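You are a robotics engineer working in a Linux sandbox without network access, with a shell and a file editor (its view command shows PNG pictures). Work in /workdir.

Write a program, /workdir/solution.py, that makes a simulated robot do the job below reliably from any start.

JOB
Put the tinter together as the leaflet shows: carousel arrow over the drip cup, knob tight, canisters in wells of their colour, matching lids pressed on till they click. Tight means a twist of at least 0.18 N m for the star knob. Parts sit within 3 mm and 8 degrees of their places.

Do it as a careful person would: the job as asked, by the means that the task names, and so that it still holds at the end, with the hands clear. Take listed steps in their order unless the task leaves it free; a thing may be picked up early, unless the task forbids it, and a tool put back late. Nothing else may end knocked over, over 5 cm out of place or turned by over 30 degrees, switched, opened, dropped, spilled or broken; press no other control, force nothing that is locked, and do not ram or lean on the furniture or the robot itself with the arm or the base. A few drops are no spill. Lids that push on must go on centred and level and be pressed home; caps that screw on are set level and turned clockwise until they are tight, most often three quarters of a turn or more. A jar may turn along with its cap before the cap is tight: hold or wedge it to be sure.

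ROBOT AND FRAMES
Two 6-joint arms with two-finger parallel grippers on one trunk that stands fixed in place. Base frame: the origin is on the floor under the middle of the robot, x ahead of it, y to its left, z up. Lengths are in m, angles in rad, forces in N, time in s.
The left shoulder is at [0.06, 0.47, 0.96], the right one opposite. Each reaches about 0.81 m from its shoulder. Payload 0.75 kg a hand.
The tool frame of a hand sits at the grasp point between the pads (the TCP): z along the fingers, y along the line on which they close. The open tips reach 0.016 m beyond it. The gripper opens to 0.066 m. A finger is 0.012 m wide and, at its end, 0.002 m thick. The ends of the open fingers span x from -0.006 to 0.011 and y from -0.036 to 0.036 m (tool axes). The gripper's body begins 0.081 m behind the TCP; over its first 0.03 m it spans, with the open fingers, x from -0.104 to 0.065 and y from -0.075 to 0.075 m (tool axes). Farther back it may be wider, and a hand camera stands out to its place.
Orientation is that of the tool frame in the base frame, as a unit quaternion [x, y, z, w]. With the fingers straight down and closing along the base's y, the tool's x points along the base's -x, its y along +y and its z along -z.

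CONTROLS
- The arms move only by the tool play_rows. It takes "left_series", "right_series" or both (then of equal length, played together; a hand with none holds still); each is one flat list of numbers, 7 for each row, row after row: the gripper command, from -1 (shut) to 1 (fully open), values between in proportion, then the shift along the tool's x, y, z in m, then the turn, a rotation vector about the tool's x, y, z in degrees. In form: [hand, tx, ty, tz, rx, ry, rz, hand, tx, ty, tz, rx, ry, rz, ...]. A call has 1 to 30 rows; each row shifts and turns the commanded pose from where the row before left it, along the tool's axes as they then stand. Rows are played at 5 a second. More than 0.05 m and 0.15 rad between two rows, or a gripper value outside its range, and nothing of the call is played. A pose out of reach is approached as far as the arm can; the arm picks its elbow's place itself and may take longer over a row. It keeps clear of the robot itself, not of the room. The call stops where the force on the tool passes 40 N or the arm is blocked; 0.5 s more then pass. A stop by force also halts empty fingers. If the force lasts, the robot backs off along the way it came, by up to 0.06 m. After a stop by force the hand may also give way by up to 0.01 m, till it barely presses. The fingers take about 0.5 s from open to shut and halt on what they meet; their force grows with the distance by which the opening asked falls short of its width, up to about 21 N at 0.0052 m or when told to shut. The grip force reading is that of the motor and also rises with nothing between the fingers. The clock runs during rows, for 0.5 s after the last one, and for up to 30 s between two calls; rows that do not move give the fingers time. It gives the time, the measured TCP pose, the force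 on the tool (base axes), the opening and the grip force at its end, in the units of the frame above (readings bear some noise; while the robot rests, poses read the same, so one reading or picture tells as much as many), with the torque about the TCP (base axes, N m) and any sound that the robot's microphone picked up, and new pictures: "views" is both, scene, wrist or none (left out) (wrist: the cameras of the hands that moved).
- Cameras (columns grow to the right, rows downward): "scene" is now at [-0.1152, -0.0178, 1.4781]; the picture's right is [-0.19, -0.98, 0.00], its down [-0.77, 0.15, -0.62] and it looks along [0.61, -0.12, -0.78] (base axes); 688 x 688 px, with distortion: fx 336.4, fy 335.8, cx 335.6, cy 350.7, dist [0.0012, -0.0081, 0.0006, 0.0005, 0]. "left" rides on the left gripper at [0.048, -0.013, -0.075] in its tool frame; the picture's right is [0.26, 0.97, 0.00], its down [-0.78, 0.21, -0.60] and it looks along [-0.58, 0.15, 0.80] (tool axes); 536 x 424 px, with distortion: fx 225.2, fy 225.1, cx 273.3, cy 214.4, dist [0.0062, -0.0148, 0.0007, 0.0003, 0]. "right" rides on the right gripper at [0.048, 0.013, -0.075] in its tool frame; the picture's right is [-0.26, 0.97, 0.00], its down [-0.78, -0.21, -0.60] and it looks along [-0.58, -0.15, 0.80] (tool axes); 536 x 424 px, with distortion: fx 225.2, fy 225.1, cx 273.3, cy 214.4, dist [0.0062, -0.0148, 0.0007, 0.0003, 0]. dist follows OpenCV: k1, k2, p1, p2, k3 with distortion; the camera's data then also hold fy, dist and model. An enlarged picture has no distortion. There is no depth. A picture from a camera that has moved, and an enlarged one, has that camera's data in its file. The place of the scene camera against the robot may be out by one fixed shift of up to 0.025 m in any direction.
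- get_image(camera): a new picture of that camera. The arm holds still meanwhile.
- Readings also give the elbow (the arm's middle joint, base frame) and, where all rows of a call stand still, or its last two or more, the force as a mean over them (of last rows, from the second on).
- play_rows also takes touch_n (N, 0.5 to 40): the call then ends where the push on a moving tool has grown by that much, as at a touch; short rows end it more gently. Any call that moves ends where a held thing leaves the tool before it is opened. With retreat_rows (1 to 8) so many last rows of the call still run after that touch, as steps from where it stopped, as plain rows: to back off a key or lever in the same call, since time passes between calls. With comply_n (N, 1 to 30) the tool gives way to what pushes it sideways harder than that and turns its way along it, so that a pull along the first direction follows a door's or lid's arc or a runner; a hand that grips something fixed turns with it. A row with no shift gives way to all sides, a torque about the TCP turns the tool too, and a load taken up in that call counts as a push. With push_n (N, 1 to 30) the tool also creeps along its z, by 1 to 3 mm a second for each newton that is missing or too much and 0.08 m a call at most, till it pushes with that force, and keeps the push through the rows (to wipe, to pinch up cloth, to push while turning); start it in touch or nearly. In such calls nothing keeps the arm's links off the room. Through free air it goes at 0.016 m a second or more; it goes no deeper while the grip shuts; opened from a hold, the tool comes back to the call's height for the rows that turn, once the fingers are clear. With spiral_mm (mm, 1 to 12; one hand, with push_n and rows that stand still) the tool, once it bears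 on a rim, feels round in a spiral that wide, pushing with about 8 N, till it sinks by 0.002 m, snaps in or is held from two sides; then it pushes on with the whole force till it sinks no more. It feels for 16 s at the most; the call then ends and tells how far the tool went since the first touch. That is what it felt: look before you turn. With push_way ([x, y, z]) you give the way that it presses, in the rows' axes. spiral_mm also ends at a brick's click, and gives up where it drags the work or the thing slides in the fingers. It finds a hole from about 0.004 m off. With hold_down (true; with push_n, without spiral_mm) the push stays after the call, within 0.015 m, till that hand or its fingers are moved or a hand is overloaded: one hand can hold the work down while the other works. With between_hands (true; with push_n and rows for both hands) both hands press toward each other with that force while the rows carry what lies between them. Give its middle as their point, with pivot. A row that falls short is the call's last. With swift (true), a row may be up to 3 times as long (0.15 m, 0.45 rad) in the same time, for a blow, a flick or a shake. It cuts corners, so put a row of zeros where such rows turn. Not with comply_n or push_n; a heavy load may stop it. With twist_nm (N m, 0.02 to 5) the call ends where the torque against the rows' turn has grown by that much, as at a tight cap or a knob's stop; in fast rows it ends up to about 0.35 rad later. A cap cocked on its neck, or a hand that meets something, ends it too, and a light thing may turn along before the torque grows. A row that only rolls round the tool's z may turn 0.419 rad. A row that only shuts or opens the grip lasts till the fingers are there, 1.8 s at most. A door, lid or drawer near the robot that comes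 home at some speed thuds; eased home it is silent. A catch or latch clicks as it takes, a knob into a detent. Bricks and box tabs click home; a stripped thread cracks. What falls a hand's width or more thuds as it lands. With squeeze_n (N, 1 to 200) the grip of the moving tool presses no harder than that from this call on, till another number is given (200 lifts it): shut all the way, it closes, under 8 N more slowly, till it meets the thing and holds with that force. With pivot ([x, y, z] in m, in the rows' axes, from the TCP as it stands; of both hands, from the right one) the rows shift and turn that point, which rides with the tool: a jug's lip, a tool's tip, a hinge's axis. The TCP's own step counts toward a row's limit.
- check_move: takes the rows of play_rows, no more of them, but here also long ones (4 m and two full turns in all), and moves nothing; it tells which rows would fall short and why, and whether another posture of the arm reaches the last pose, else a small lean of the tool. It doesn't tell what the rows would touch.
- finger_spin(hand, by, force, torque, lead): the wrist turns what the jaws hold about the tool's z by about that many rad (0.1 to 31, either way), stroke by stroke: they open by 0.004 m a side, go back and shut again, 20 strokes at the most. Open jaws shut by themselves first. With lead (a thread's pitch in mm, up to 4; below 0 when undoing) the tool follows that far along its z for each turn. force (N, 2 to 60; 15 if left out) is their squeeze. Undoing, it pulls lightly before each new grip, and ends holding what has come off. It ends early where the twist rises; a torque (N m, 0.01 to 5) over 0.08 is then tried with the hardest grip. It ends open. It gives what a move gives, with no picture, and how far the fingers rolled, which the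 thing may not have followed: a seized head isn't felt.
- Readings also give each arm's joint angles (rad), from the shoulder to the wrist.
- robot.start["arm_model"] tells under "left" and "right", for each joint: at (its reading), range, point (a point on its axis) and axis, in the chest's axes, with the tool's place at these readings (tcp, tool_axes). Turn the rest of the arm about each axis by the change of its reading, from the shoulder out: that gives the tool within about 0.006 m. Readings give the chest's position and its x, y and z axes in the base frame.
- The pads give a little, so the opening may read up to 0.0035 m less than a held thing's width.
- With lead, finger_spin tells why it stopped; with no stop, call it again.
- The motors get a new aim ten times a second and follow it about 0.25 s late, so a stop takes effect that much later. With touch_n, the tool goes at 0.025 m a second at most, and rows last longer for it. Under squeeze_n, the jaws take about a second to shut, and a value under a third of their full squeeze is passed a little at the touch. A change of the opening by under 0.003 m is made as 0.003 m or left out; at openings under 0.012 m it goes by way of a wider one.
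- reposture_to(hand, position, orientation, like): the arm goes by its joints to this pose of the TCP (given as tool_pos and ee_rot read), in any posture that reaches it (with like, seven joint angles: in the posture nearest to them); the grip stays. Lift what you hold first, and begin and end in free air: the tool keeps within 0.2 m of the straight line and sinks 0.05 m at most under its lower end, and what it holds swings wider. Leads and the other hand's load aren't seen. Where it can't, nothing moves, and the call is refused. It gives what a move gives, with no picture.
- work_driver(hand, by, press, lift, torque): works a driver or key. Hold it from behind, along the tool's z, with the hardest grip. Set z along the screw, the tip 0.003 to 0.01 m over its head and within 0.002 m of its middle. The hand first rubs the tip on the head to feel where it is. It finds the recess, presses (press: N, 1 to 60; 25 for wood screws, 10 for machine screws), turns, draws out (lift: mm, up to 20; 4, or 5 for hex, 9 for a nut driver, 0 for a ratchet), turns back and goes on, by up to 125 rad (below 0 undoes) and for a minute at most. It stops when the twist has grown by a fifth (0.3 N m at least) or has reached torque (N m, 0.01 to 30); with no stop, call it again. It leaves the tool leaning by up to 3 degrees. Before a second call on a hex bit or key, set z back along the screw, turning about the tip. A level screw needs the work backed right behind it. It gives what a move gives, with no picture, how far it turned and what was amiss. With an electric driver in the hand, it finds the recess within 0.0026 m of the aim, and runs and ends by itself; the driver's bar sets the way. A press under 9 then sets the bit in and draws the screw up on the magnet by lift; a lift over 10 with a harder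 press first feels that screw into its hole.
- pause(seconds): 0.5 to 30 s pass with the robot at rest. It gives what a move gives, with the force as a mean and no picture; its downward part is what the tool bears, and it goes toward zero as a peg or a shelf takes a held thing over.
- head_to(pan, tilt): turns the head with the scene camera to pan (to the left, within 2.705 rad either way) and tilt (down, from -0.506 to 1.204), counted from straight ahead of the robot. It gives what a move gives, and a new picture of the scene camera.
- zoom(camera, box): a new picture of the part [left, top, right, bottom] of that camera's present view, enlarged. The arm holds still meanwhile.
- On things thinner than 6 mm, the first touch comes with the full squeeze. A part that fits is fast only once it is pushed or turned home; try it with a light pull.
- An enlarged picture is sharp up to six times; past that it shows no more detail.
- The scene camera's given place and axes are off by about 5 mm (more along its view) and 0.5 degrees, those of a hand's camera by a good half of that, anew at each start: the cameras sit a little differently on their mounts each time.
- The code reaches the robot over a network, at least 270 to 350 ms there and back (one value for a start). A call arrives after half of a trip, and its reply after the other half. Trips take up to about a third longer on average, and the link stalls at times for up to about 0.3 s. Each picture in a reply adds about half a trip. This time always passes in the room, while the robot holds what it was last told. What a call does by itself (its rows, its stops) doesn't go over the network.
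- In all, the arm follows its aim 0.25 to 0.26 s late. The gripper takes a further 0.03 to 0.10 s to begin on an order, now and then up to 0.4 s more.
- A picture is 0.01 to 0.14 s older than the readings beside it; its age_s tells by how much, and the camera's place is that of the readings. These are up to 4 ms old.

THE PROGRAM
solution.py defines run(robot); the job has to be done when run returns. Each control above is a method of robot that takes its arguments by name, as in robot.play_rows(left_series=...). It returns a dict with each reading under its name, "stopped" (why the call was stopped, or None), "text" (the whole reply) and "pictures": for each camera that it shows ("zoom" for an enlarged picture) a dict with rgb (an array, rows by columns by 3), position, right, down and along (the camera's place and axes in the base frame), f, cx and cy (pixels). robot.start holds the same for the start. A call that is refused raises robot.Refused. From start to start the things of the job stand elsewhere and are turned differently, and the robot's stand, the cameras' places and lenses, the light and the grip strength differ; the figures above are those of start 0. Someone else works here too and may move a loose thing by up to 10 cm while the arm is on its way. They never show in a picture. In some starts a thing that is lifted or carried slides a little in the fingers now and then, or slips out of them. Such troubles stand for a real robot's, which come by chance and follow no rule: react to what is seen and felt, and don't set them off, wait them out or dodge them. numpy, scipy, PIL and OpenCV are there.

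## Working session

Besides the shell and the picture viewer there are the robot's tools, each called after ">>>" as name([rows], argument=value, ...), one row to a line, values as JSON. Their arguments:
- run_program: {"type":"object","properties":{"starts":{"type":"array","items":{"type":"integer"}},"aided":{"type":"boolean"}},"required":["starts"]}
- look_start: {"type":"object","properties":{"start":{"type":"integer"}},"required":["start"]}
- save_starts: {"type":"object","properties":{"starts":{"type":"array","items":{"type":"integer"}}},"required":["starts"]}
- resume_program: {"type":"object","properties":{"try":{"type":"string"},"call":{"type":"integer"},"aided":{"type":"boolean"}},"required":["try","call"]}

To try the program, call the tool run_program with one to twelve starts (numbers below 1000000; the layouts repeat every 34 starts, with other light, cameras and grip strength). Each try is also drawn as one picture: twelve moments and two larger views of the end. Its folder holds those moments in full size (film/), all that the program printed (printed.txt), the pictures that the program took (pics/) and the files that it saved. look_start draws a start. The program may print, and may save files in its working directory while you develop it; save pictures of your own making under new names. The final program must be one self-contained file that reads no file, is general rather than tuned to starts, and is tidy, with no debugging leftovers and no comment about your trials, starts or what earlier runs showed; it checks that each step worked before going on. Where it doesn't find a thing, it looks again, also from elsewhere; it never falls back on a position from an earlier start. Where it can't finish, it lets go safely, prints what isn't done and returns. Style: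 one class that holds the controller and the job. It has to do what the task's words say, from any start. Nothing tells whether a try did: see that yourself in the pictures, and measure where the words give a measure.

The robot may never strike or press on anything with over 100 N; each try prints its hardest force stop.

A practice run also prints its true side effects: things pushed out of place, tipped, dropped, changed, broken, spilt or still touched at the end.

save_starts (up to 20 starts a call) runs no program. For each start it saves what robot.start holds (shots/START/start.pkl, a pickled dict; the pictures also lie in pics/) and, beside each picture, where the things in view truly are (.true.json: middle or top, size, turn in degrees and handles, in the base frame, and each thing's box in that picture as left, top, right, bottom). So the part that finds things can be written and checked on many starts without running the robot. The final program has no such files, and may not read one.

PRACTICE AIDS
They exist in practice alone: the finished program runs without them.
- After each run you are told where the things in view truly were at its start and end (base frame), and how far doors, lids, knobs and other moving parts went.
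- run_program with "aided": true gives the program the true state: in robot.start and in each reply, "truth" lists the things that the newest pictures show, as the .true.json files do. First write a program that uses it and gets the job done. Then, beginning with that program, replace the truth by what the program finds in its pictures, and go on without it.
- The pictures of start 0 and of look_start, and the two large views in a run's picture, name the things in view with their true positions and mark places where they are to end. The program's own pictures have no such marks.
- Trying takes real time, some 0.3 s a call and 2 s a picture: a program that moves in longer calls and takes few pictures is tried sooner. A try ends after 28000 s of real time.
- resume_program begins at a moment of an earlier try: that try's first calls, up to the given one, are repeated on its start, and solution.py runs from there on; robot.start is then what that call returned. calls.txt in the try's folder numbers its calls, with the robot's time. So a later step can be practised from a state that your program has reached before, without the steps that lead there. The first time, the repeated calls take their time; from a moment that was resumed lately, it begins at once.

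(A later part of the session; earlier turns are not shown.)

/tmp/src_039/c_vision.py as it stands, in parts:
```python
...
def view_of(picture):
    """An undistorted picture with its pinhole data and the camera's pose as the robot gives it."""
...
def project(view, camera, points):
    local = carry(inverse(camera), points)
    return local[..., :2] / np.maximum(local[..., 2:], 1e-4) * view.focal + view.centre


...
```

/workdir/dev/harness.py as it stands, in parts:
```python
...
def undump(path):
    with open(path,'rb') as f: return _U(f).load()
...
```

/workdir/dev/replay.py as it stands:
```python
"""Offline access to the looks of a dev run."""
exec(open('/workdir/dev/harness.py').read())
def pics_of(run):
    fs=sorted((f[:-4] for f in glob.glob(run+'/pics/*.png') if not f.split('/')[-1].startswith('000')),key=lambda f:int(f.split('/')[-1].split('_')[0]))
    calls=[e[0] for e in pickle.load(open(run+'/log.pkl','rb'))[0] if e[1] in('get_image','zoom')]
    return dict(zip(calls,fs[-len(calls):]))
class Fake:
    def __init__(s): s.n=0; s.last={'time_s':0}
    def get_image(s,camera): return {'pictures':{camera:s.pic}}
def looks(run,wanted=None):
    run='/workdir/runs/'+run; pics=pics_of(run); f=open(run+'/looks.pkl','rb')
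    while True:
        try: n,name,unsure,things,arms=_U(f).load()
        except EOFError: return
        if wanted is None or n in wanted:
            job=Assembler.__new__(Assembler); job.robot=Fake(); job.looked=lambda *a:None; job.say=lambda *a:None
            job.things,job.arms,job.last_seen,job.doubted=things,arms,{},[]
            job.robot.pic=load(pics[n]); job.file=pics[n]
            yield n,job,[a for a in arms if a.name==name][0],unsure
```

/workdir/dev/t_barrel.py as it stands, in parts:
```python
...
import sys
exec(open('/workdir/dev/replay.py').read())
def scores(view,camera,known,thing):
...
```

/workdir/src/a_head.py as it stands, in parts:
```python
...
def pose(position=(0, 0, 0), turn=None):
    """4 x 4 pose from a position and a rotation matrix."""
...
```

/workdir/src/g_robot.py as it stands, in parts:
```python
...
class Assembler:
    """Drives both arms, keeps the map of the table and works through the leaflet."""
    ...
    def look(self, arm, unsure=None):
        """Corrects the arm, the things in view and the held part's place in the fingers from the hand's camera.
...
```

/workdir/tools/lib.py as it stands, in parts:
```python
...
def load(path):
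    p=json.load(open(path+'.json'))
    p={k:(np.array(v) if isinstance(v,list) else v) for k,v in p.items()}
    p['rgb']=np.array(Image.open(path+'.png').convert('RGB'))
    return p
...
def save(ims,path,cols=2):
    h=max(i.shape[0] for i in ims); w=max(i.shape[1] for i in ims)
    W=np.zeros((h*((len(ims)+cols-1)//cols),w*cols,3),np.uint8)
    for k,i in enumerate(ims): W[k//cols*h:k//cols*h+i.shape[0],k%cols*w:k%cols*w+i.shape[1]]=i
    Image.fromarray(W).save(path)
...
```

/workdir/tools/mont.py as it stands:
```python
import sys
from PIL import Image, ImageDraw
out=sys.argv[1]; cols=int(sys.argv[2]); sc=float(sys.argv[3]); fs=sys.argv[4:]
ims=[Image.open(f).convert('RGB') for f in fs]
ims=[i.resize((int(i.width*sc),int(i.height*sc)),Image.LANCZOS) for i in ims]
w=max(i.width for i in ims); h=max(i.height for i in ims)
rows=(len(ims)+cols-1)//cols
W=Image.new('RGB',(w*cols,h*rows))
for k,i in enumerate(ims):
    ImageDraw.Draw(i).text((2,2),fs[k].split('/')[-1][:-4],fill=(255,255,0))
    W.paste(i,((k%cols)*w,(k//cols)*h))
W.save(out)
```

```bash
cd /workdir && grep -v "  survey" runs/042_start10/trace.txt | cut -c1-240 | awk '($1>=335 && $1<=352) || ($1>=508 && $1<=515) || ($1>=543 && $1<=552)' | grep -v checkpoint; python - <<'E'
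import pickle,numpy as np
log=pickle.load(open('/workdir/runs/042_start10/log.pkl','rb'))[0]
for n,k,a,r in log:
    if 509<=n<=515 or 544<=n<=550: print(n,k,np.round(a.get('position',[]),3),np.round(a.get('like',[]),2),'->',r.get('time_s'),r.get('left_tool_pos'),r.get('left_joint angles'),r.get('left_contact_force'),(r.get('stopped') or '')[:40])
E
python - <<'E'
from PIL import Image
import glob
fs=['/workdir/runs/042_start10/survey_%d.jpg'%n for n in (400,522,576)]
W=Image.new('RGB',(1500,500))
for k,f in enumerate(fs):
    a=Image.open(f); w,h=a.size; W.paste(a.crop((int(w*.28),int(h*.15),int(w*.68),int(h*.97))).resize((500,500)),(500*k,0))
W.save('/tmp/m.jpg')
E
```

```text
336 t515     look [-0.1 -0.4 0.1 -0.3 -0.5 -0.7] [('green canister', 82, 0.34)]
338 t518     look [-0.2 0.2 -0.0 -0.3 -0.3 0.0] [('base', 32, 0.38), ('green canister', 66, 0.27)]
340 t522   width 45.1 miss [-0.0 1.0 0.5 3.0 1.0 1.3] 129 0.86
341 t522     look [-0.0 -0.0 0.2 0.2 0.5 -0.2] held 111 0.91 [-0.7 0.8 0.0 -1.1 0.6 -1.8] [('green canister', 57, 0.33)]
342 t525 STOP stopped in row 5 (right hand): the held thing left the tool; the commanded pose is now the measured one
342 t525 MISHAP the yellow canister slipped out of the fingers
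344 t527   travel 0.05 0 0
350 t534   seek yellow canister (np.float64(0.22), [0.397, -0.087, 0.763], np.float64(0.0))
350 t534 green canister left lean/heading [40.0 80.0] 80.00 cost 9.75 1.74 [0.0 0.0 1.0 300.0 171.3 740.0]
350 t534   travel 0.05 0 0.04
508 t812     look [-0.0 0.1 -0.4 0.1 0.6 0.0] [('yellow canister', 26, 0.38)]
508 t812   left [0.9 1.0 0.8 1.9 1.9 -1.3] 106 0.84
508 t812 shove yellow canister left [5.5 -45.0 140.0] [414.5 -1.6 740.0] [369.5 -79.6 740.0]
508 t812   travel 0.05 0.13 0.04
513 t829 MISHAP the left arm was held up: None
515 t832   travel 0.05 0.04 0
543 t839 shove yellow canister left [7.9 30.0 310.0] [407.6 -0.9 740.0] [391.9 -89.5 740.0]
543 t839   travel 0.05 0 0.20
549 t1010 STOP stopped in row 1 (left hand): the force on the tool passed its limit at 43 N (the readings are from after the stop); the commanded pose is now the measured one
550 t1010     look [-0.7 -1.4 0.3 -0.7 -0.4 -2.3] [('base', 25, 0.36)]
550 t1010 MISHAP the yellow canister is turned another way
552 t1014   travel 0.05 0.08 0
509 reposture_to [0.568 0.027 1.106] [ 0.75  0.69  0.    0.61 -0.15  1.   -2.86] -> 819.9 [0.5713, 0.0261, 1.0729] [0.752, 0.723, 0.0, 0.625, -0.15, 1.007, -2.862] [-0.6, 0.9, -1.9] 
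510 reposture_to [ 0.449 -0.104  1.036] [ 0.9   0.61  0.    1.16  0.96  0.34 -2.35] -> 822.2 [0.4527, -0.1043, 1.0064] [0.892, 0.651, 0.0, 1.164, 0.956, 0.342, -2.363] [3.8, -3.9, -1.0] 
511 reposture_to [0.399 0.007 0.859] [ 1.03  0.54  0.    1.7   2.05 -0.32 -1.84] -> 824.5 [0.3991, 0.011, 0.8387] [1.031, 0.579, 0.0, 1.7, 2.035, -0.316, -1.838] [1.9, -2.9, -3.2] 
512 reposture_to [0.406 0.01  0.808] [ 1.02  0.66  0.    1.7   1.68 -0.29 -1.47] -> 826.0 [0.4069, 0.0011, 0.8298] [1.031, 0.627, 0.0, 1.693, 1.67, -0.291, -1.485] [-1.9, 1.1, 18.3] 
513 pause [] [] -> 828.9 [0.4073, 0.0009, 0.8298] [1.031, 0.628, 0.0, 1.691, 1.663, -0.291, -1.48] [-1.7, 0.8, 16.9] 
514 play_rows [] [] -> 830.2 [0.4075, 0.0004, 0.8299] [1.031, 0.628, 0.0, 1.689, 1.663, -0.29, -1.482] [-1.5, 1.7, 18.6] 
515 reposture_to [ 0.407 -0.008  0.898] [ 1.03  0.5   0.    1.65  2.09 -0.32 -1.92] -> 831.8 [0.404, -0.0002, 0.871] [1.031, 0.538, 0.0, 1.67, 2.084, -0.314, -1.915] [0.1, -0.2, -2.1] 
544 reposture_to [0.405 0.437 1.064] [-0.19 -0.29  0.    2.    0.58  1.13  0.4 ] -> 1001.5 [0.4015, 0.437, 1.0555] [-0.194, -0.291, 0.0, 2.018, 0.576, 1.127, 0.408] [-1.8, -0.3, -0.9] 
545 reposture_to [0.461 0.334 1.044] [ 0.2  -0.1   0.    1.85  0.34  0.89 -0.73] -> 1003.5 [0.4575, 0.3363, 1.0346] [0.199, -0.099, 0.0, 1.874, 0.346, 0.894, -0.717] [-3.5, 0.5, -0.9] 
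546 reposture_to [0.47  0.176 1.032] [ 0.6   0.09  0.    1.71  0.11  0.66 -1.85] -> 1005.4 [0.4662, 0.1794, 1.0198] [0.593, 0.094, 0.0, 1.73, 0.11, 0.667, -1.836] [-2.6, 2.4, 0.0] 
547 reposture_to [ 0.388 -0.01   1.022] [ 0.99  0.28  0.    1.57 -0.12  0.43 -2.97] -> 1007.4 [0.3857, -0.0058, 1.0085] [0.988, 0.284, 0.0, 1.588, -0.117, 0.429, -2.974] [-3.1, 2.6, 0.0] 
548 reposture_to [ 0.395 -0.01   0.817] [ 0.98  0.66  0.    1.56 -0.16  0.31 -2.92] -> 1008.9 [0.3913, -0.0109, 0.8324] [0.986, 0.623, 0.0, 1.573, -0.169, 0.325, -2.915] [-17.9, 20.8, 27.0] 
549 play_rows [] [] -> 1010.2 [0.3933, -0.0096, 0.83] [0.979, 0.628, 0.0, 1.571, -0.152, 0.323, -2.934] [-2.0, 0.2, 2.8] stopped in row 1 (left hand): the force 
550 get_image [] [] -> None None None None 
```

View /tmp/m.jpg

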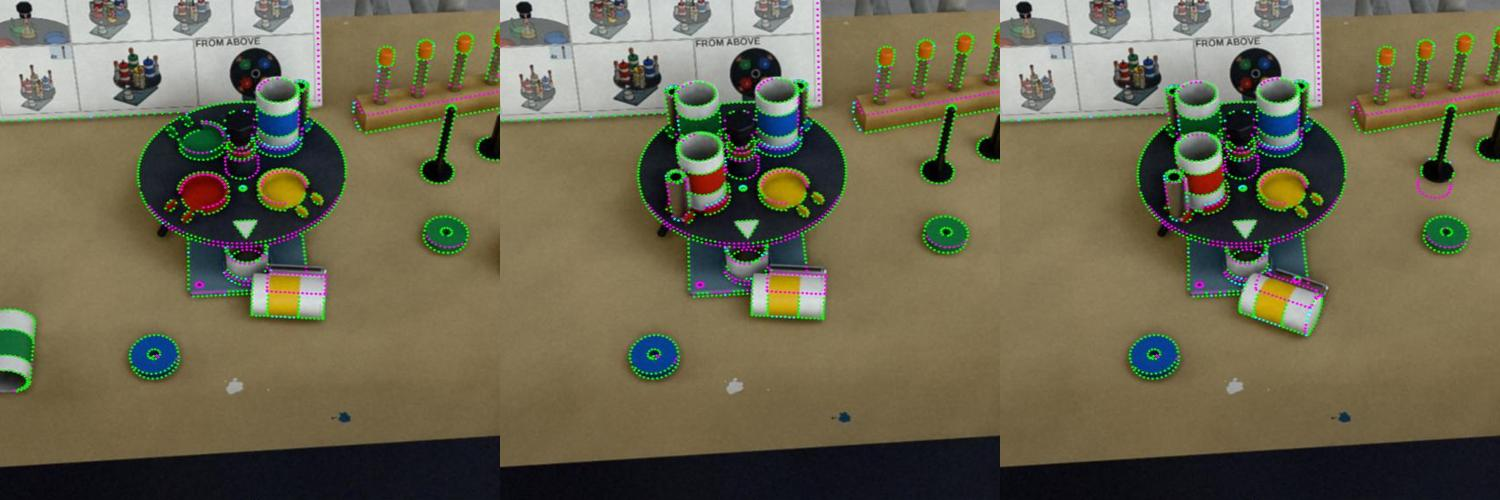

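```bash
cd /workdir && grep -v "  above\|  seen\|  look" runs/042_start11/trace.txt | cut -c1-220 | awk '($1>=255 && $1<=520)' | grep -v "checkpoint\|travel" | awk '!/survey/ || /green canister/' | head -60; ls runs/042_start11/s*.jpg | sed 's/.*\///' | sort -t_ -k2 -n | tr '\n' ' '
```

```text
258 t391   left [0.0 -0.0 -0.0 0.0 0.0 0.0] 24 0.00
258 t391 green canister right lean/heading [20.0 90.0] 90.00 cost 1.27 1.21 [0.0 0.0 1.0 340.0 -33.2 740.0]
267 t409   width 45.0 miss [-0.2 0.3 1.0 2.6 -2.7 5.9] 118 0.89
280 t425   left [0.6 1.7 -0.3 -35.5 11.4 0.1] 94 0.73
280 t425 green canister right lean/heading [30.0 10.0] 10.00 cost 1.09 1.37 final
288 t438   width 45.2 miss [1.5 -1.0 0.2 1.5 -3.5 3.4] 126 0.77
299 t453   PECK green canister 10.60 0 [2.8 0.3 10.9]
303 t458   PECK green canister 10.60 1 [1.4 0.8 10.6]
307 t464   PECK green canister 10.60 2 [1.3 -1.3 10.4]
311 t469   PECK green canister 10.60 3 [2.4 0.1 9.9]
315 t475   PECK green canister 10.60 4 [1.1 -1.3 9.3]
319 t480   PECK green canister 10.60 5 [2.0 -1.0 9.8]
323 t486   PECK green canister 10.60 6 [0.7 -0.8 8.2]
329 t495 MISHAP a pose is out of reach
336 t502   survey green canister 88 0.10 0.04 True
336 t502 blue canister right lean/heading [30.0 140.0] 140.00 cost 0.98 1.51 final
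343 t516   width 45.0 miss [0.1 0.3 -0.3 3.8 1.6 2.1] 129 0.88
351 t526 MISHAP the green canister seems to have been moved
364 t545   left [0.3 -0.9 0.4 2.7 0.5 0.7] 109 0.83
370 t551   survey green canister 88 0.10 0.04 True
370 t551 yellow canister right lean/heading [30.0 190.0] 190.00 cost 1.26 1.26 final
377 t565   width 44.7 miss [0.4 -0.6 0.4 4.4 0.4 5.0] 125 0.83
381 t572 DROPPING yellow canister [383.4 -256.7 877.3]
382 t573 MISHAP the yellow canister was dropped
388 t578   survey green canister 88 0.10 0.04 True
388 t578   seek yellow canister
388 t578 red canister right lean/heading [30.0 210.0] 210.00 cost 1.06 1.15 final
396 t596   width 45.0 miss [-0.5 -0.3 0.3 -1.2 -0.0 -2.6] 122 0.87
408 t613   PECK red canister 10.60 0 [-0.2 -0.8 3.4]
414 t621   left [0.4 -0.5 0.9 0.9 -0.4 7.2] 103 0.86
420 t631   seek yellow canister (np.float64(0.11), [0.254, -0.19, 0.763], np.float64(-0.0))
420 t631 MISHAP no hand can bring the yellow canister to its place
426 t656   survey green canister 78 0.08 0.03 True
426 t656   seek yellow canister
426 t656 blue canister right lean/heading [30.0 130.0] 130.00 cost 1.09 1.49 final
436 t678   width 45.0 miss [-0.6 1.0 -1.4 2.5 5.5 -1.6] 127 0.87
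440 t684 STOP stopped (right hand): the held thing left the tool; the commanded pose is now the measured one
440 t684 MISHAP the blue canister slipped out of the fingers
448 t694   survey green canister 77 0.09 0.03 True
448 t694   seek blue canister (np.float64(0.51), [0.271, -0.52, 0.74], np.float64(1.0))
448 t694   seek yellow canister
451 t703   seek yellow canister (np.float64(0.18), [0.254, -0.191, 0.763], np.float64(-0.0)) (np.float64(0.16), [0.253, -0.19, 0.763], np.float64(0.0))
451 t703 MISHAP no hand can bring the yellow canister to its place
457 t728   survey green canister 77 0.08 0.03 True
457 t728   seek yellow canister
457 t728 blue canister right lean/heading [10.0 60.0] 60.00 cost 2.31 3.01 final
467 t750   width 45.0 miss [-0.3 -0.2 3.5 2.6 1.6 -0.6] 126 0.77
479 t766   PECK blue canister 10.60 0 [0.6 -1.2 2.3]
485 t775   left [0.7 -0.5 1.0 6.0 3.1 5.2] 102 0.84
492 t786   seek yellow canister (np.float64(0.2), [0.253, -0.191, 0.763], np.float64(0.0)) (np.float64(0.07), [0.191, -0.229, 0.763], np.float64(-0.1))
492 t786 MISHAP no hand can bring the yellow canister to its place
498 t809   survey green canister 78 0.08 0.03 True
498 t809   seek yellow canister
501 t818   seek yellow canister (np.float64(0.23), [0.254, -0.191, 0.763], np.float64(-0.0)) (np.float64(0.17), [0.253, -0.191, 0.763], np.float64(0.0))
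501 t818 MISHAP no hand can bring the yellow canister to its place
507 t840   survey green canister 78 0.09 0.03 True
507 t840   seek yellow canister
510 t848   seek yellow canister (np.float64(0.17), [0.254, -0.191, 0.763], np.float64(-0.0)) (np.float64(0.14), [0.252, -0.19, 0.763], np.float64(0.1))
510 t848 MISHAP no hand can bring the yellow canister to its place
516 t870   survey green canister 78 0.10 0.04 True
survey_6.jpg survey_83.jpg survey_174.jpg survey_336.jpg survey_370.jpg survey_388.jpg scout_420.jpg survey_426.jpg survey_448.jpg scout_451.jpg survey_457.jpg scout_492.jpg survey_498.jpg scout_501.jpg survey_507.jpg scout_510.jpg survey_516.jpg scout_519.jpg survey_525.jpg scout_528.jpg survey_534.jpg scout_537.jpg survey_543.jpg scout_546.jpg survey_552.jpg scout_555.jpg survey_561.jpg scout_564.jpg survey_570.jpg scout_573.jpg survey_579.jpg scout_582.jpg 
```

```bash
cd /workdir && grep "" runs/042_start11/trace.txt | cut -c1-200 | awk '($1>=276 && $1<=332)' | grep -v "checkpoint\|travel\|survey"; python tools/mont.py /tmp/m.jpg 3 0.45 runs/042_start11/look_{280,286,297,299,323,325,327}.jpg runs/042_start11/scout_{420,451}.jpg
```

```text
276 t420     look [-0.1 -0.2 0.0 -0.1 0.1 -0.2] held 103 0.75 [0.2 -0.1 0.0 -1.4 -2.1 -0.1] [('base', 101, 0.36)]
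276 t420   seen [-0.0 -0.8 0.3 3.1 -1.0 5.6]
280 t425     look [-0.3 -0.8 0.2 0.9 -1.0 3.8] 
280 t425   left [0.6 1.7 -0.3 -35.5 11.4 0.1] 94 0.73
280 t425 green canister right lean/heading [30.0 10.0] 10.00 cost 1.09 1.37 final
284 t431     look [-0.8 -1.1 -0.6 0.1 1.6 1.7] 
286 t433     look [-0.2 0.0 0.2 0.2 -0.1 0.1] 
288 t438   width 45.2 miss [1.5 -1.0 0.2 1.5 -3.5 3.4] 126 0.77
289 t438     look [0.0 0.0 0.0 0.0 0.0 0.0] held 130 0.66 [0.0 1.4 -0.0 -2.0 2.2 10.3] 
291 t440     look [-0.1 0.2 -0.1 0.4 0.2 0.2] held 131 0.71 [-0.2 0.4 0.0 5.5 2.8 19.4] 
295 t447     look [0.7 1.2 1.0 1.7 -1.3 -1.1] held 130 0.64 [-0.1 -0.0 0.1 1.3 0.6 -0.1] 
297 t450     look [0.2 0.1 -0.3 -0.8 0.7 -0.3] held 132 0.67 [-0.0 0.1 0.1 1.1 0.7 -0.4] 
297 t450   above 10.60 [-0.1 -2.2 18.4] [0.0 0.0 0.0]
299 t453     look [-0.2 -0.0 0.1 -0.2 -0.2 -0.3] held 133 0.64 [-0.0 0.1 0.0 0.8 0.3 3.9] 
299 t453   PECK green canister 10.60 0 [2.8 0.3 10.9]
301 t455     look [0.2 0.1 0.0 -0.3 0.3 0.2] held 134 0.65 [0.1 0.1 -0.0 2.3 -1.1 -3.9] 
301 t455   above 10.60 [-1.1 -1.6 19.5] [-1.9 -0.2 0.0]
303 t458     look [-0.0 -0.1 -0.1 0.2 -0.3 -0.3] held 133 0.69 [0.0 0.1 0.0 1.5 -0.4 -14.2] 
303 t458   PECK green canister 10.60 1 [1.4 0.8 10.6]
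305 t461     look [0.1 0.1 0.1 -0.6 0.5 0.1] held 133 0.67 [1.2 1.4 0.1 20.6 -16.9 -5.8] 
305 t461   above 10.60 [-0.6 -1.7 14.3] [-2.4 -0.5 0.0]
307 t464     look [-0.4 -0.1 -0.3 0.2 -0.5 0.3] held 133 0.71 [0.2 0.2 0.0 3.5 -3.4 3.0] 
307 t464   PECK green canister 10.60 2 [1.3 -1.3 10.4]
309 t466     look [0.5 -0.1 0.2 -0.6 0.5 -0.2] held 133 0.64 [0.6 0.7 -0.1 10.0 -8.1 -4.2] 
309 t466   above 10.60 [-0.8 -1.8 16.1] [-2.8 -0.2 0.0]
311 t469     look [-0.4 0.0 -0.1 0.6 -0.6 0.1] held 135 0.68 [0.3 0.2 0.0 3.9 -4.2 -4.5] 
311 t469   PECK green canister 10.60 3 [2.4 0.1 9.9]
313 t472     look [0.2 0.2 0.1 -0.2 0.3 0.0] held 137 0.60 [1.0 1.4 0.2 20.9 -15.6 0.3] 
313 t472   above 10.60 [-2.4 -1.8 16.5] [-3.4 -0.2 0.0]
315 t475     look [-0.1 -0.1 -0.3 0.4 -0.5 -0.2] held 133 0.62 [0.9 1.4 -0.0 20.9 -15.1 -1.4] 
315 t475   PECK green canister 10.60 4 [1.1 -1.3 9.3]
317 t477     look [0.2 -0.2 0.3 -0.7 0.3 -0.4] held 134 0.60 [0.4 0.4 0.0 6.4 -5.5 -0.1] 
317 t477   above 10.60 [-1.3 -2.3 16.9] [-3.6 0.0 0.0]
319 t480     look [-0.5 -0.0 -0.0 0.6 -0.7 -0.2] held 135 0.59 [0.1 0.1 0.1 1.7 -2.1 -1.8] 
319 t480   PECK green canister 10.60 5 [2.0 -1.0 9.8]
321 t483     look [0.4 0.0 0.3 -0.5 0.2 0.1] held 137 0.62 [0.5 0.7 -0.0 10.0 -7.5 -0.9] 
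321 t483   above 10.60 [-1.7 -1.7 14.7] [-3.9 0.2 0.0]
323 t486     look [-0.2 0.1 -0.2 0.6 -0.7 -0.4] held 137 0.52 [-0.1 -0.1 0.0 2.2 -1.6 4.5] 
323 t486   PECK green canister 10.60 6 [0.7 -0.8 8.2]
325 t488     look [-0.2 -0.4 -0.4 0.0 -0.6 -0.3] held 137 0.55 [0.7 1.1 0.3 15.9 -9.9 2.4] 
325 t488   seen [2.7 2.7 8.9 27.3 -24.9 0.8]
327 t491     look [-0.1 0.2 0.2 0.3 -0.5 0.2] held 136 0.51 [-0.1 -0.1 0.1 1.1 -0.8 1.1] 
327 t491   seen [1.7 1.9 8.5 10.6 -17.5 11.3]
329 t495 MISHAP a pose is out of reach
```

View /tmp/m.jpg

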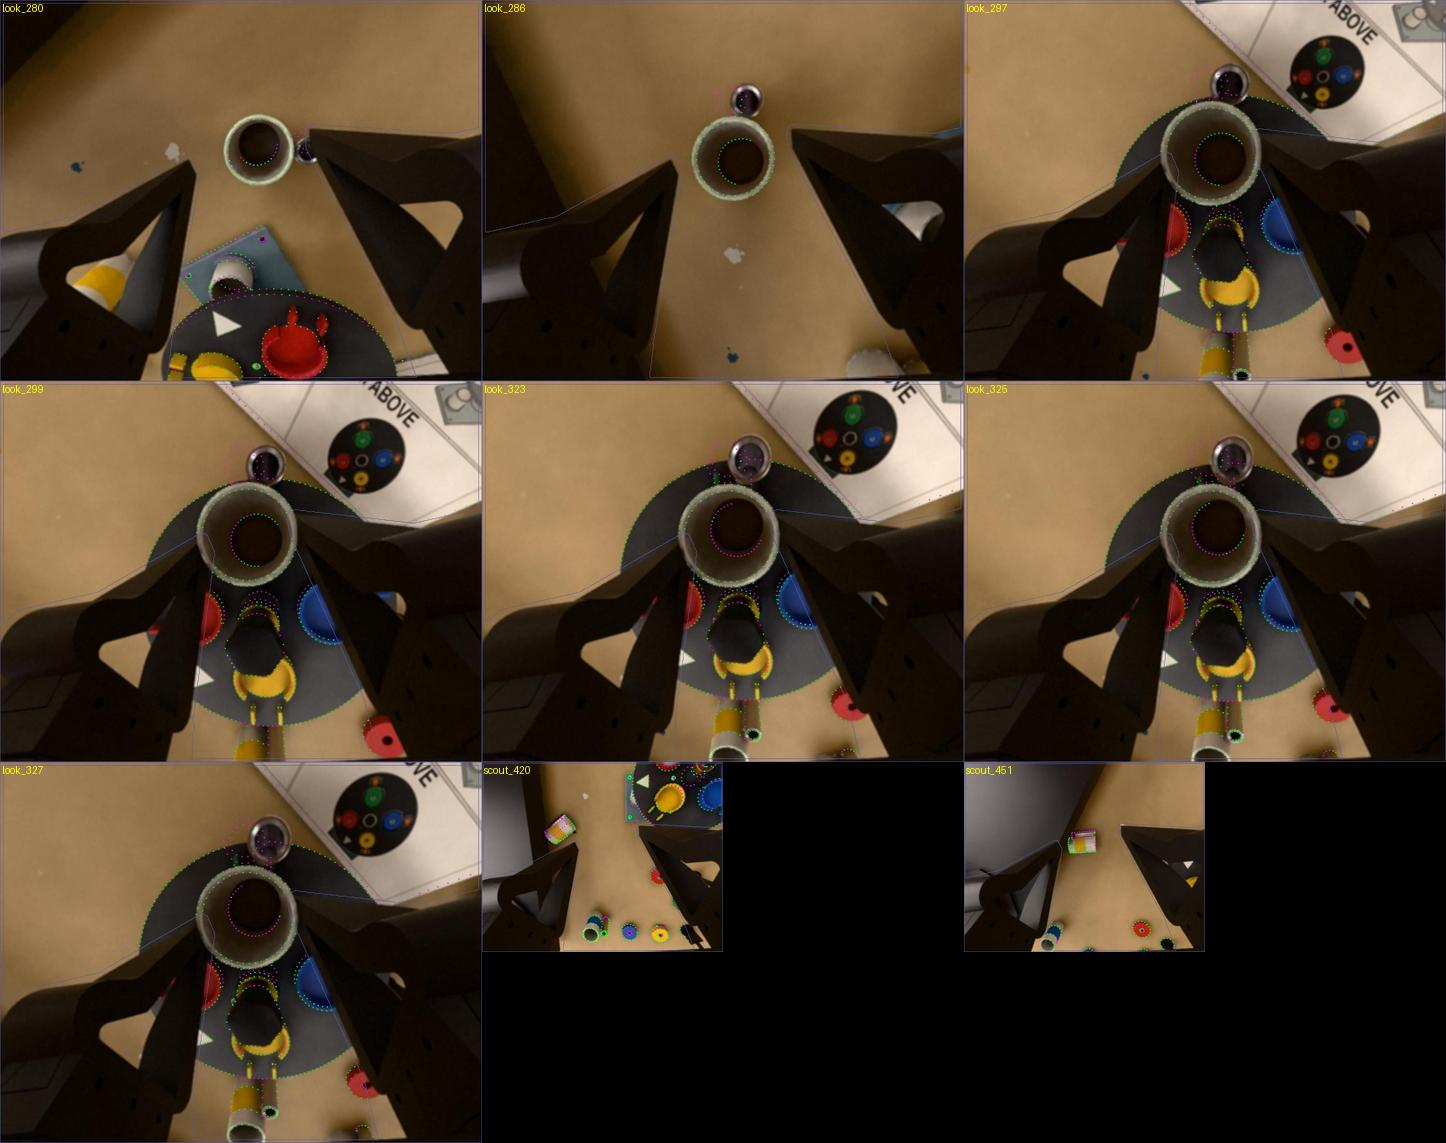

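```bash
cd /workdir && ls runs/042_start11/film/; python - <<'E'
from PIL import Image
import glob
fs=sorted(glob.glob('/workdir/runs/042_start11/film/*'))
print([Image.open(f).size for f in fs[-3:]])
E
python tools/mont.py /tmp/m.jpg 2 1.3 runs/042_start11/scout_{420,492}.jpg
```

```text
00_0s.png
01_42s.png
02_80s.png
03_123s.png
04_184s.png
05_262s.png
06_361s.png
07_503s.png
08_689s.png
09_807s.png
10_990s.png
11_1116s.png
[(640, 400), (640, 400), (640, 400)]
```

View /workdir/runs/042_start11/film.png

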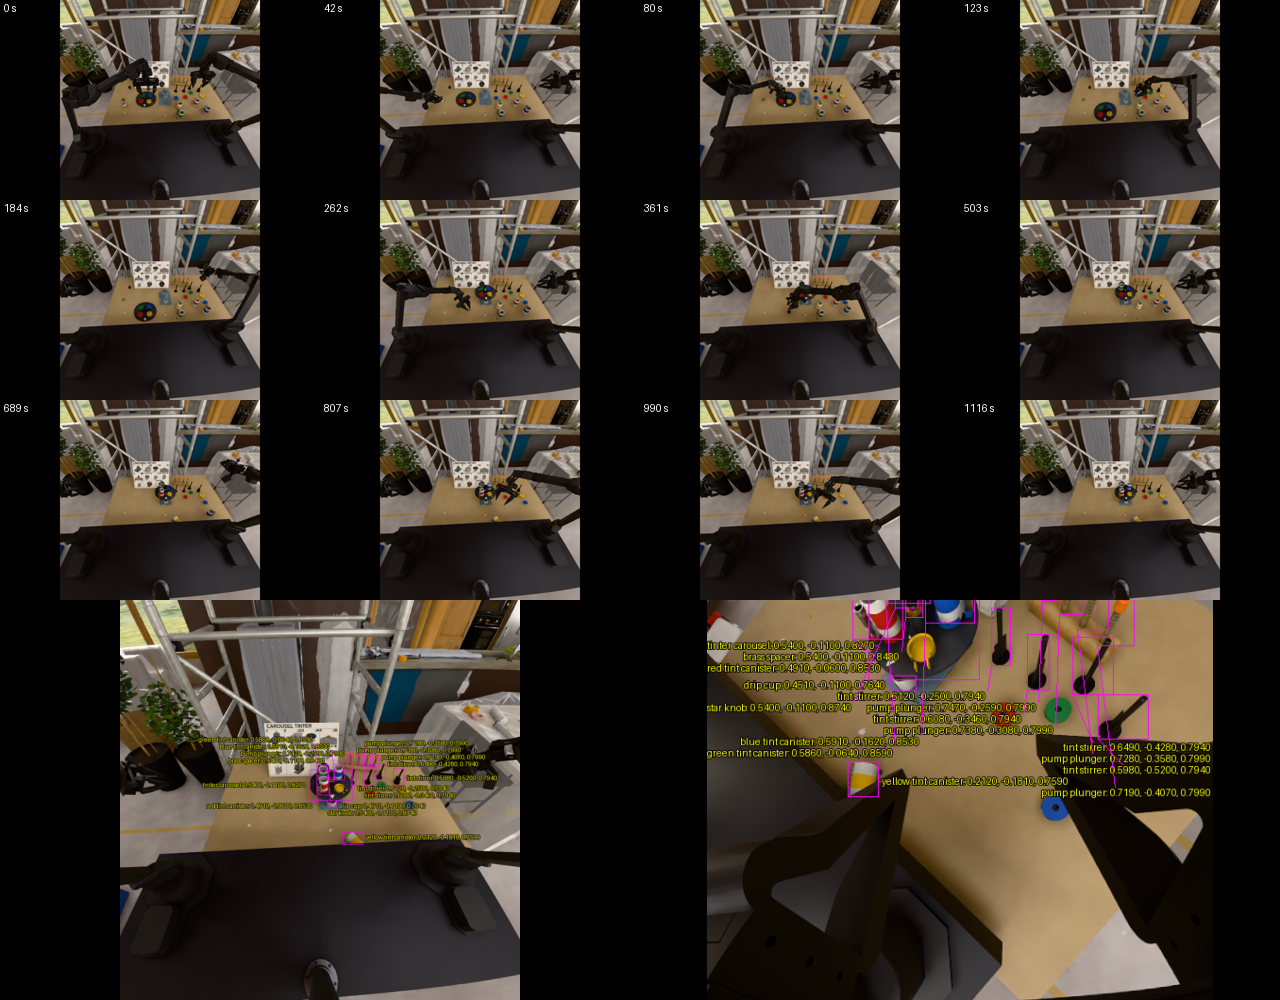

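```bash
cd /workdir && cat > dev/t_trunk.py <<'E'
exec(open('/workdir/dev/replay.py').read())
ims=[]
for run,ns in (('042_start11',(280,420,451,492)),('041_start2',(489,530))):
  for n,j,arm,unsure in looks(run,ns):
    view,cam=Assembler.look(j,arm)
    im=np.clip(255*(view.rgb/255)**.45,0,255).astype(np.uint8).copy(); print(n,cam[:3,3])
    for (x,z),col in (((.2,.74),(255,0,0)),((.16,.74),(255,128,0)),((.21,.845),(0,255,255)),((.16,.82),(0,255,0))):
        for p in project(view,cam,[(x,y,z) for y in np.arange(-.6,.4,.02)]):
            if np.all(np.isfinite(p)): cv2.circle(im,tuple(int(c) for c in p),1,col,-1)
    cv2.putText(im,str(n),(5,20),0,.6,(255,255,0),1); ims.append(im)
save(ims,'/tmp/m.jpg',3)
E
python dev/t_trunk.py
```

```text
280 [ 0.3292 -0.0207  0.95  ]
420 [ 0.3944 -0.2625  1.0611]
451 [ 0.2669 -0.1876  1.0615]
492 [ 0.2678 -0.1891  1.0589]
489 [ 0.2929 -0.1605  0.8908]
530 [0.3551 0.0623 0.9196]
```

View /tmp/m.jpg

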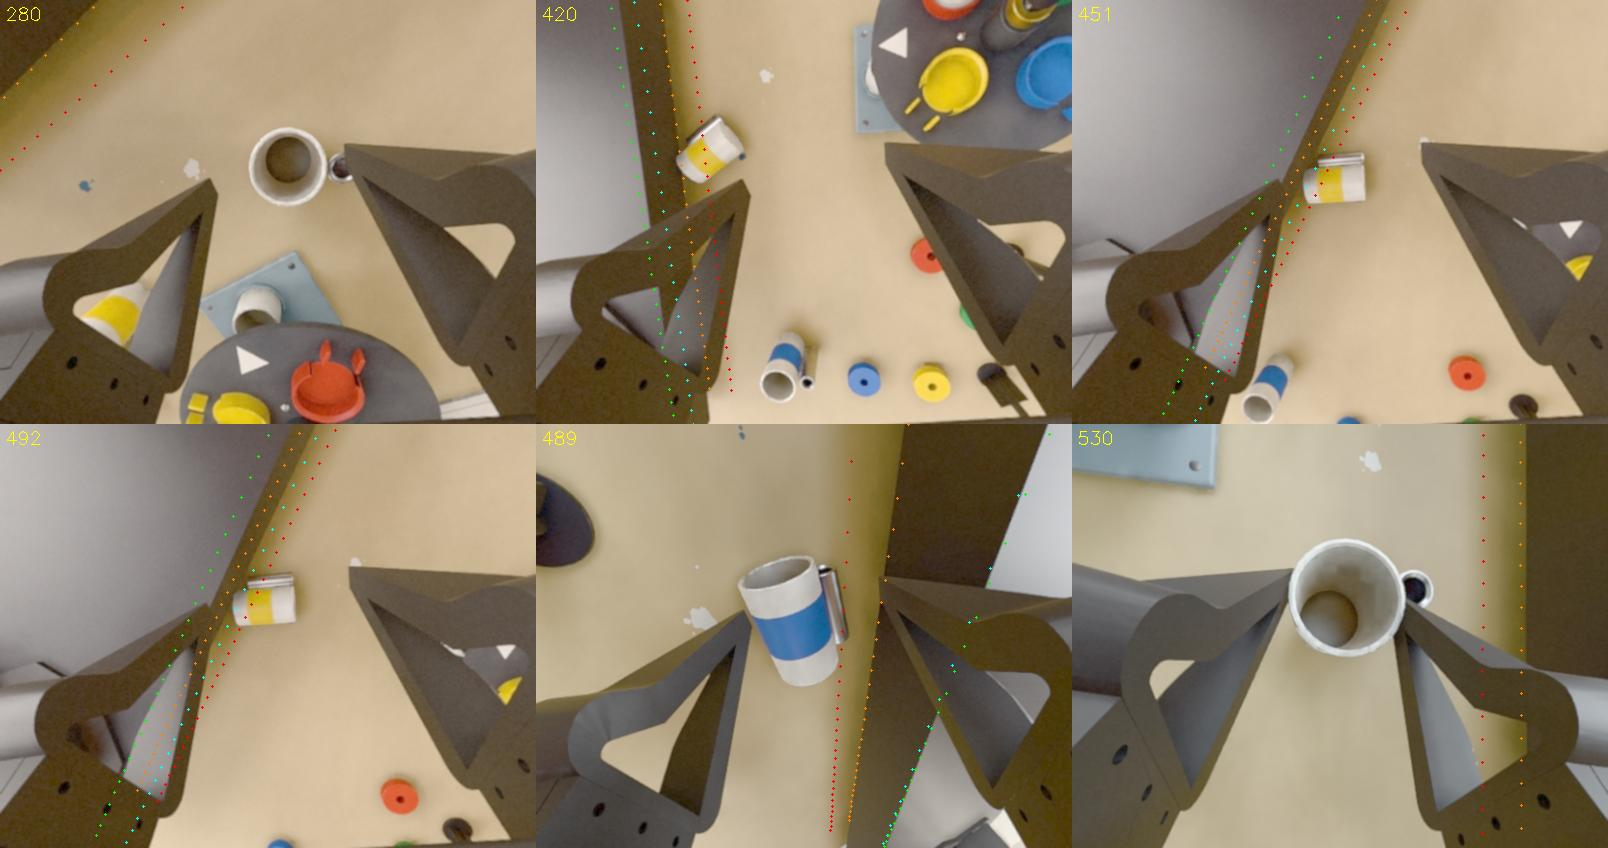

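```bash
cd /workdir && cat > /tmp/shift.py <<'E'
exec(open('/workdir/dev/harness.py').read())
for d in sorted(glob.glob('/workdir/runs/03[5-9]*')+glob.glob('/workdir/runs/04*')):
    fs=sorted(glob.glob(d+'/state_*.pkl'),key=lambda f:int(f.split('_')[-1][:-4]))
    if len(fs)<4: continue
    _,st,start=undump(fs[-1]); b=[t for t in st['things'] if t.name=='base'][0]
    v=view_of(start['pictures']['scene']); cam=st['scene_error']@v.given
    # dark/table boundary in the wide start picture
    xs=[]
    for y in np.arange(-.35,.2,.05):
        X=np.arange(.10,.24,.001); px=project(v,cam,[(x,y,.82) for x in X])
        g=cv2.remap(v.rgb[...,0],px[None].astype(np.float32),None,cv2.INTER_LINEAR)[0]; xs.append(X[np.argmax(g[4:]-g[:-4])+2])
    print(d[-12:],'shift %5.1f'%((b.pose[0,3]-.54)*1e3),'arms',[round(a.error[6]*1e3,1) for a in st['arms']],'edge-shift %.1f'%((np.median(xs)-b.pose[0,3]+.54)*1e3),'ptp %.0f'%(np.ptp(xs)*1e3))
E
python /tmp/shift.py
```

```text
035_start210 shift   9.6 arms [np.float64(6.6), np.float64(16.2)] edge-shift 183.4 ptp 1
035_start211 shift  14.3 arms [np.float64(17.2), np.float64(8.4)] edge-shift 182.7 ptp 1
035_start212 shift -11.1 arms [np.float64(-2.8), np.float64(-15.2)] edge-shift 183.1 ptp 1
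035_start213 shift  10.8 arms [np.float64(10.7), np.float64(9.5)] edge-shift 183.2 ptp 1
036_start223 shift -10.9 arms [np.float64(-14.6), np.float64(-15.0)] edge-shift 182.9 ptp 1
036_start224 shift -12.0 arms [np.float64(-16.3), np.float64(-16.7)] edge-shift 184.0 ptp 1
036_start225 shift   7.4 arms [np.float64(2.0), np.float64(15.3)] edge-shift 183.6 ptp 3
036_start226 shift   0.4 arms [np.float64(-1.2), np.float64(2.5)] edge-shift 183.6 ptp 3
036_start227 shift  -9.4 arms [np.float64(-11.3), np.float64(-5.5)] edge-shift 182.4 ptp 2
036_start228 shift   4.8 arms [np.float64(1.8), np.float64(0.6)] edge-shift 183.2 ptp 2
036_start229 shift -15.5 arms [np.float64(-23.1), np.float64(-22.3)] edge-shift 182.5 ptp 3
036_start230 shift  -4.9 arms [np.float64(-4.3), np.float64(-10.1)] edge-shift 181.9 ptp 2
037_start210 shift  10.7 arms [np.float64(5.8), np.float64(16.2)] edge-shift 184.3 ptp 7
038_start231 shift   5.2 arms [np.float64(0.0), np.float64(3.1)] edge-shift 183.8 ptp 1
038_start232 shift  -0.5 arms [np.float64(-5.0), np.float64(12.1)] edge-shift 183.5 ptp 2
038_start233 shift  -1.5 arms [np.float64(4.6), np.float64(-5.2)] edge-shift 182.5 ptp 3
038_start234 shift  -1.3 arms [np.float64(0.4), np.float64(-4.1)] edge-shift 183.3 ptp 1
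s/039_start0 shift  -8.3 arms [np.float64(-13.9), np.float64(-10.3)] edge-shift 182.3 ptp 2
s/039_start6 shift -16.0 arms [np.float64(-19.0), np.float64(-11.8)] edge-shift 183.0 ptp 3
s/040_start0 shift  -7.9 arms [np.float64(-14.2), np.float64(-8.9)] edge-shift 182.9 ptp 2
s/040_start6 shift -15.7 arms [np.float64(-18.9), np.float64(-12.7)] edge-shift 183.7 ptp 2
s/041_start1 shift  18.2 arms [np.float64(17.4), np.float64(20.0)] edge-shift 183.8 ptp 2
s/041_start2 shift  12.5 arms [np.float64(14.1), np.float64(17.9)] edge-shift 183.5 ptp 1
s/042_start1 shift  18.3 arms [np.float64(19.1), np.float64(19.6)] edge-shift 183.7 ptp 2
/042_start10 shift  10.0 arms [np.float64(17.2), np.float64(21.6)] edge-shift 185.0 ptp 3
/042_start11 shift   5.9 arms [np.float64(11.4), np.float64(4.0)] edge-shift 184.1 ptp 6
```

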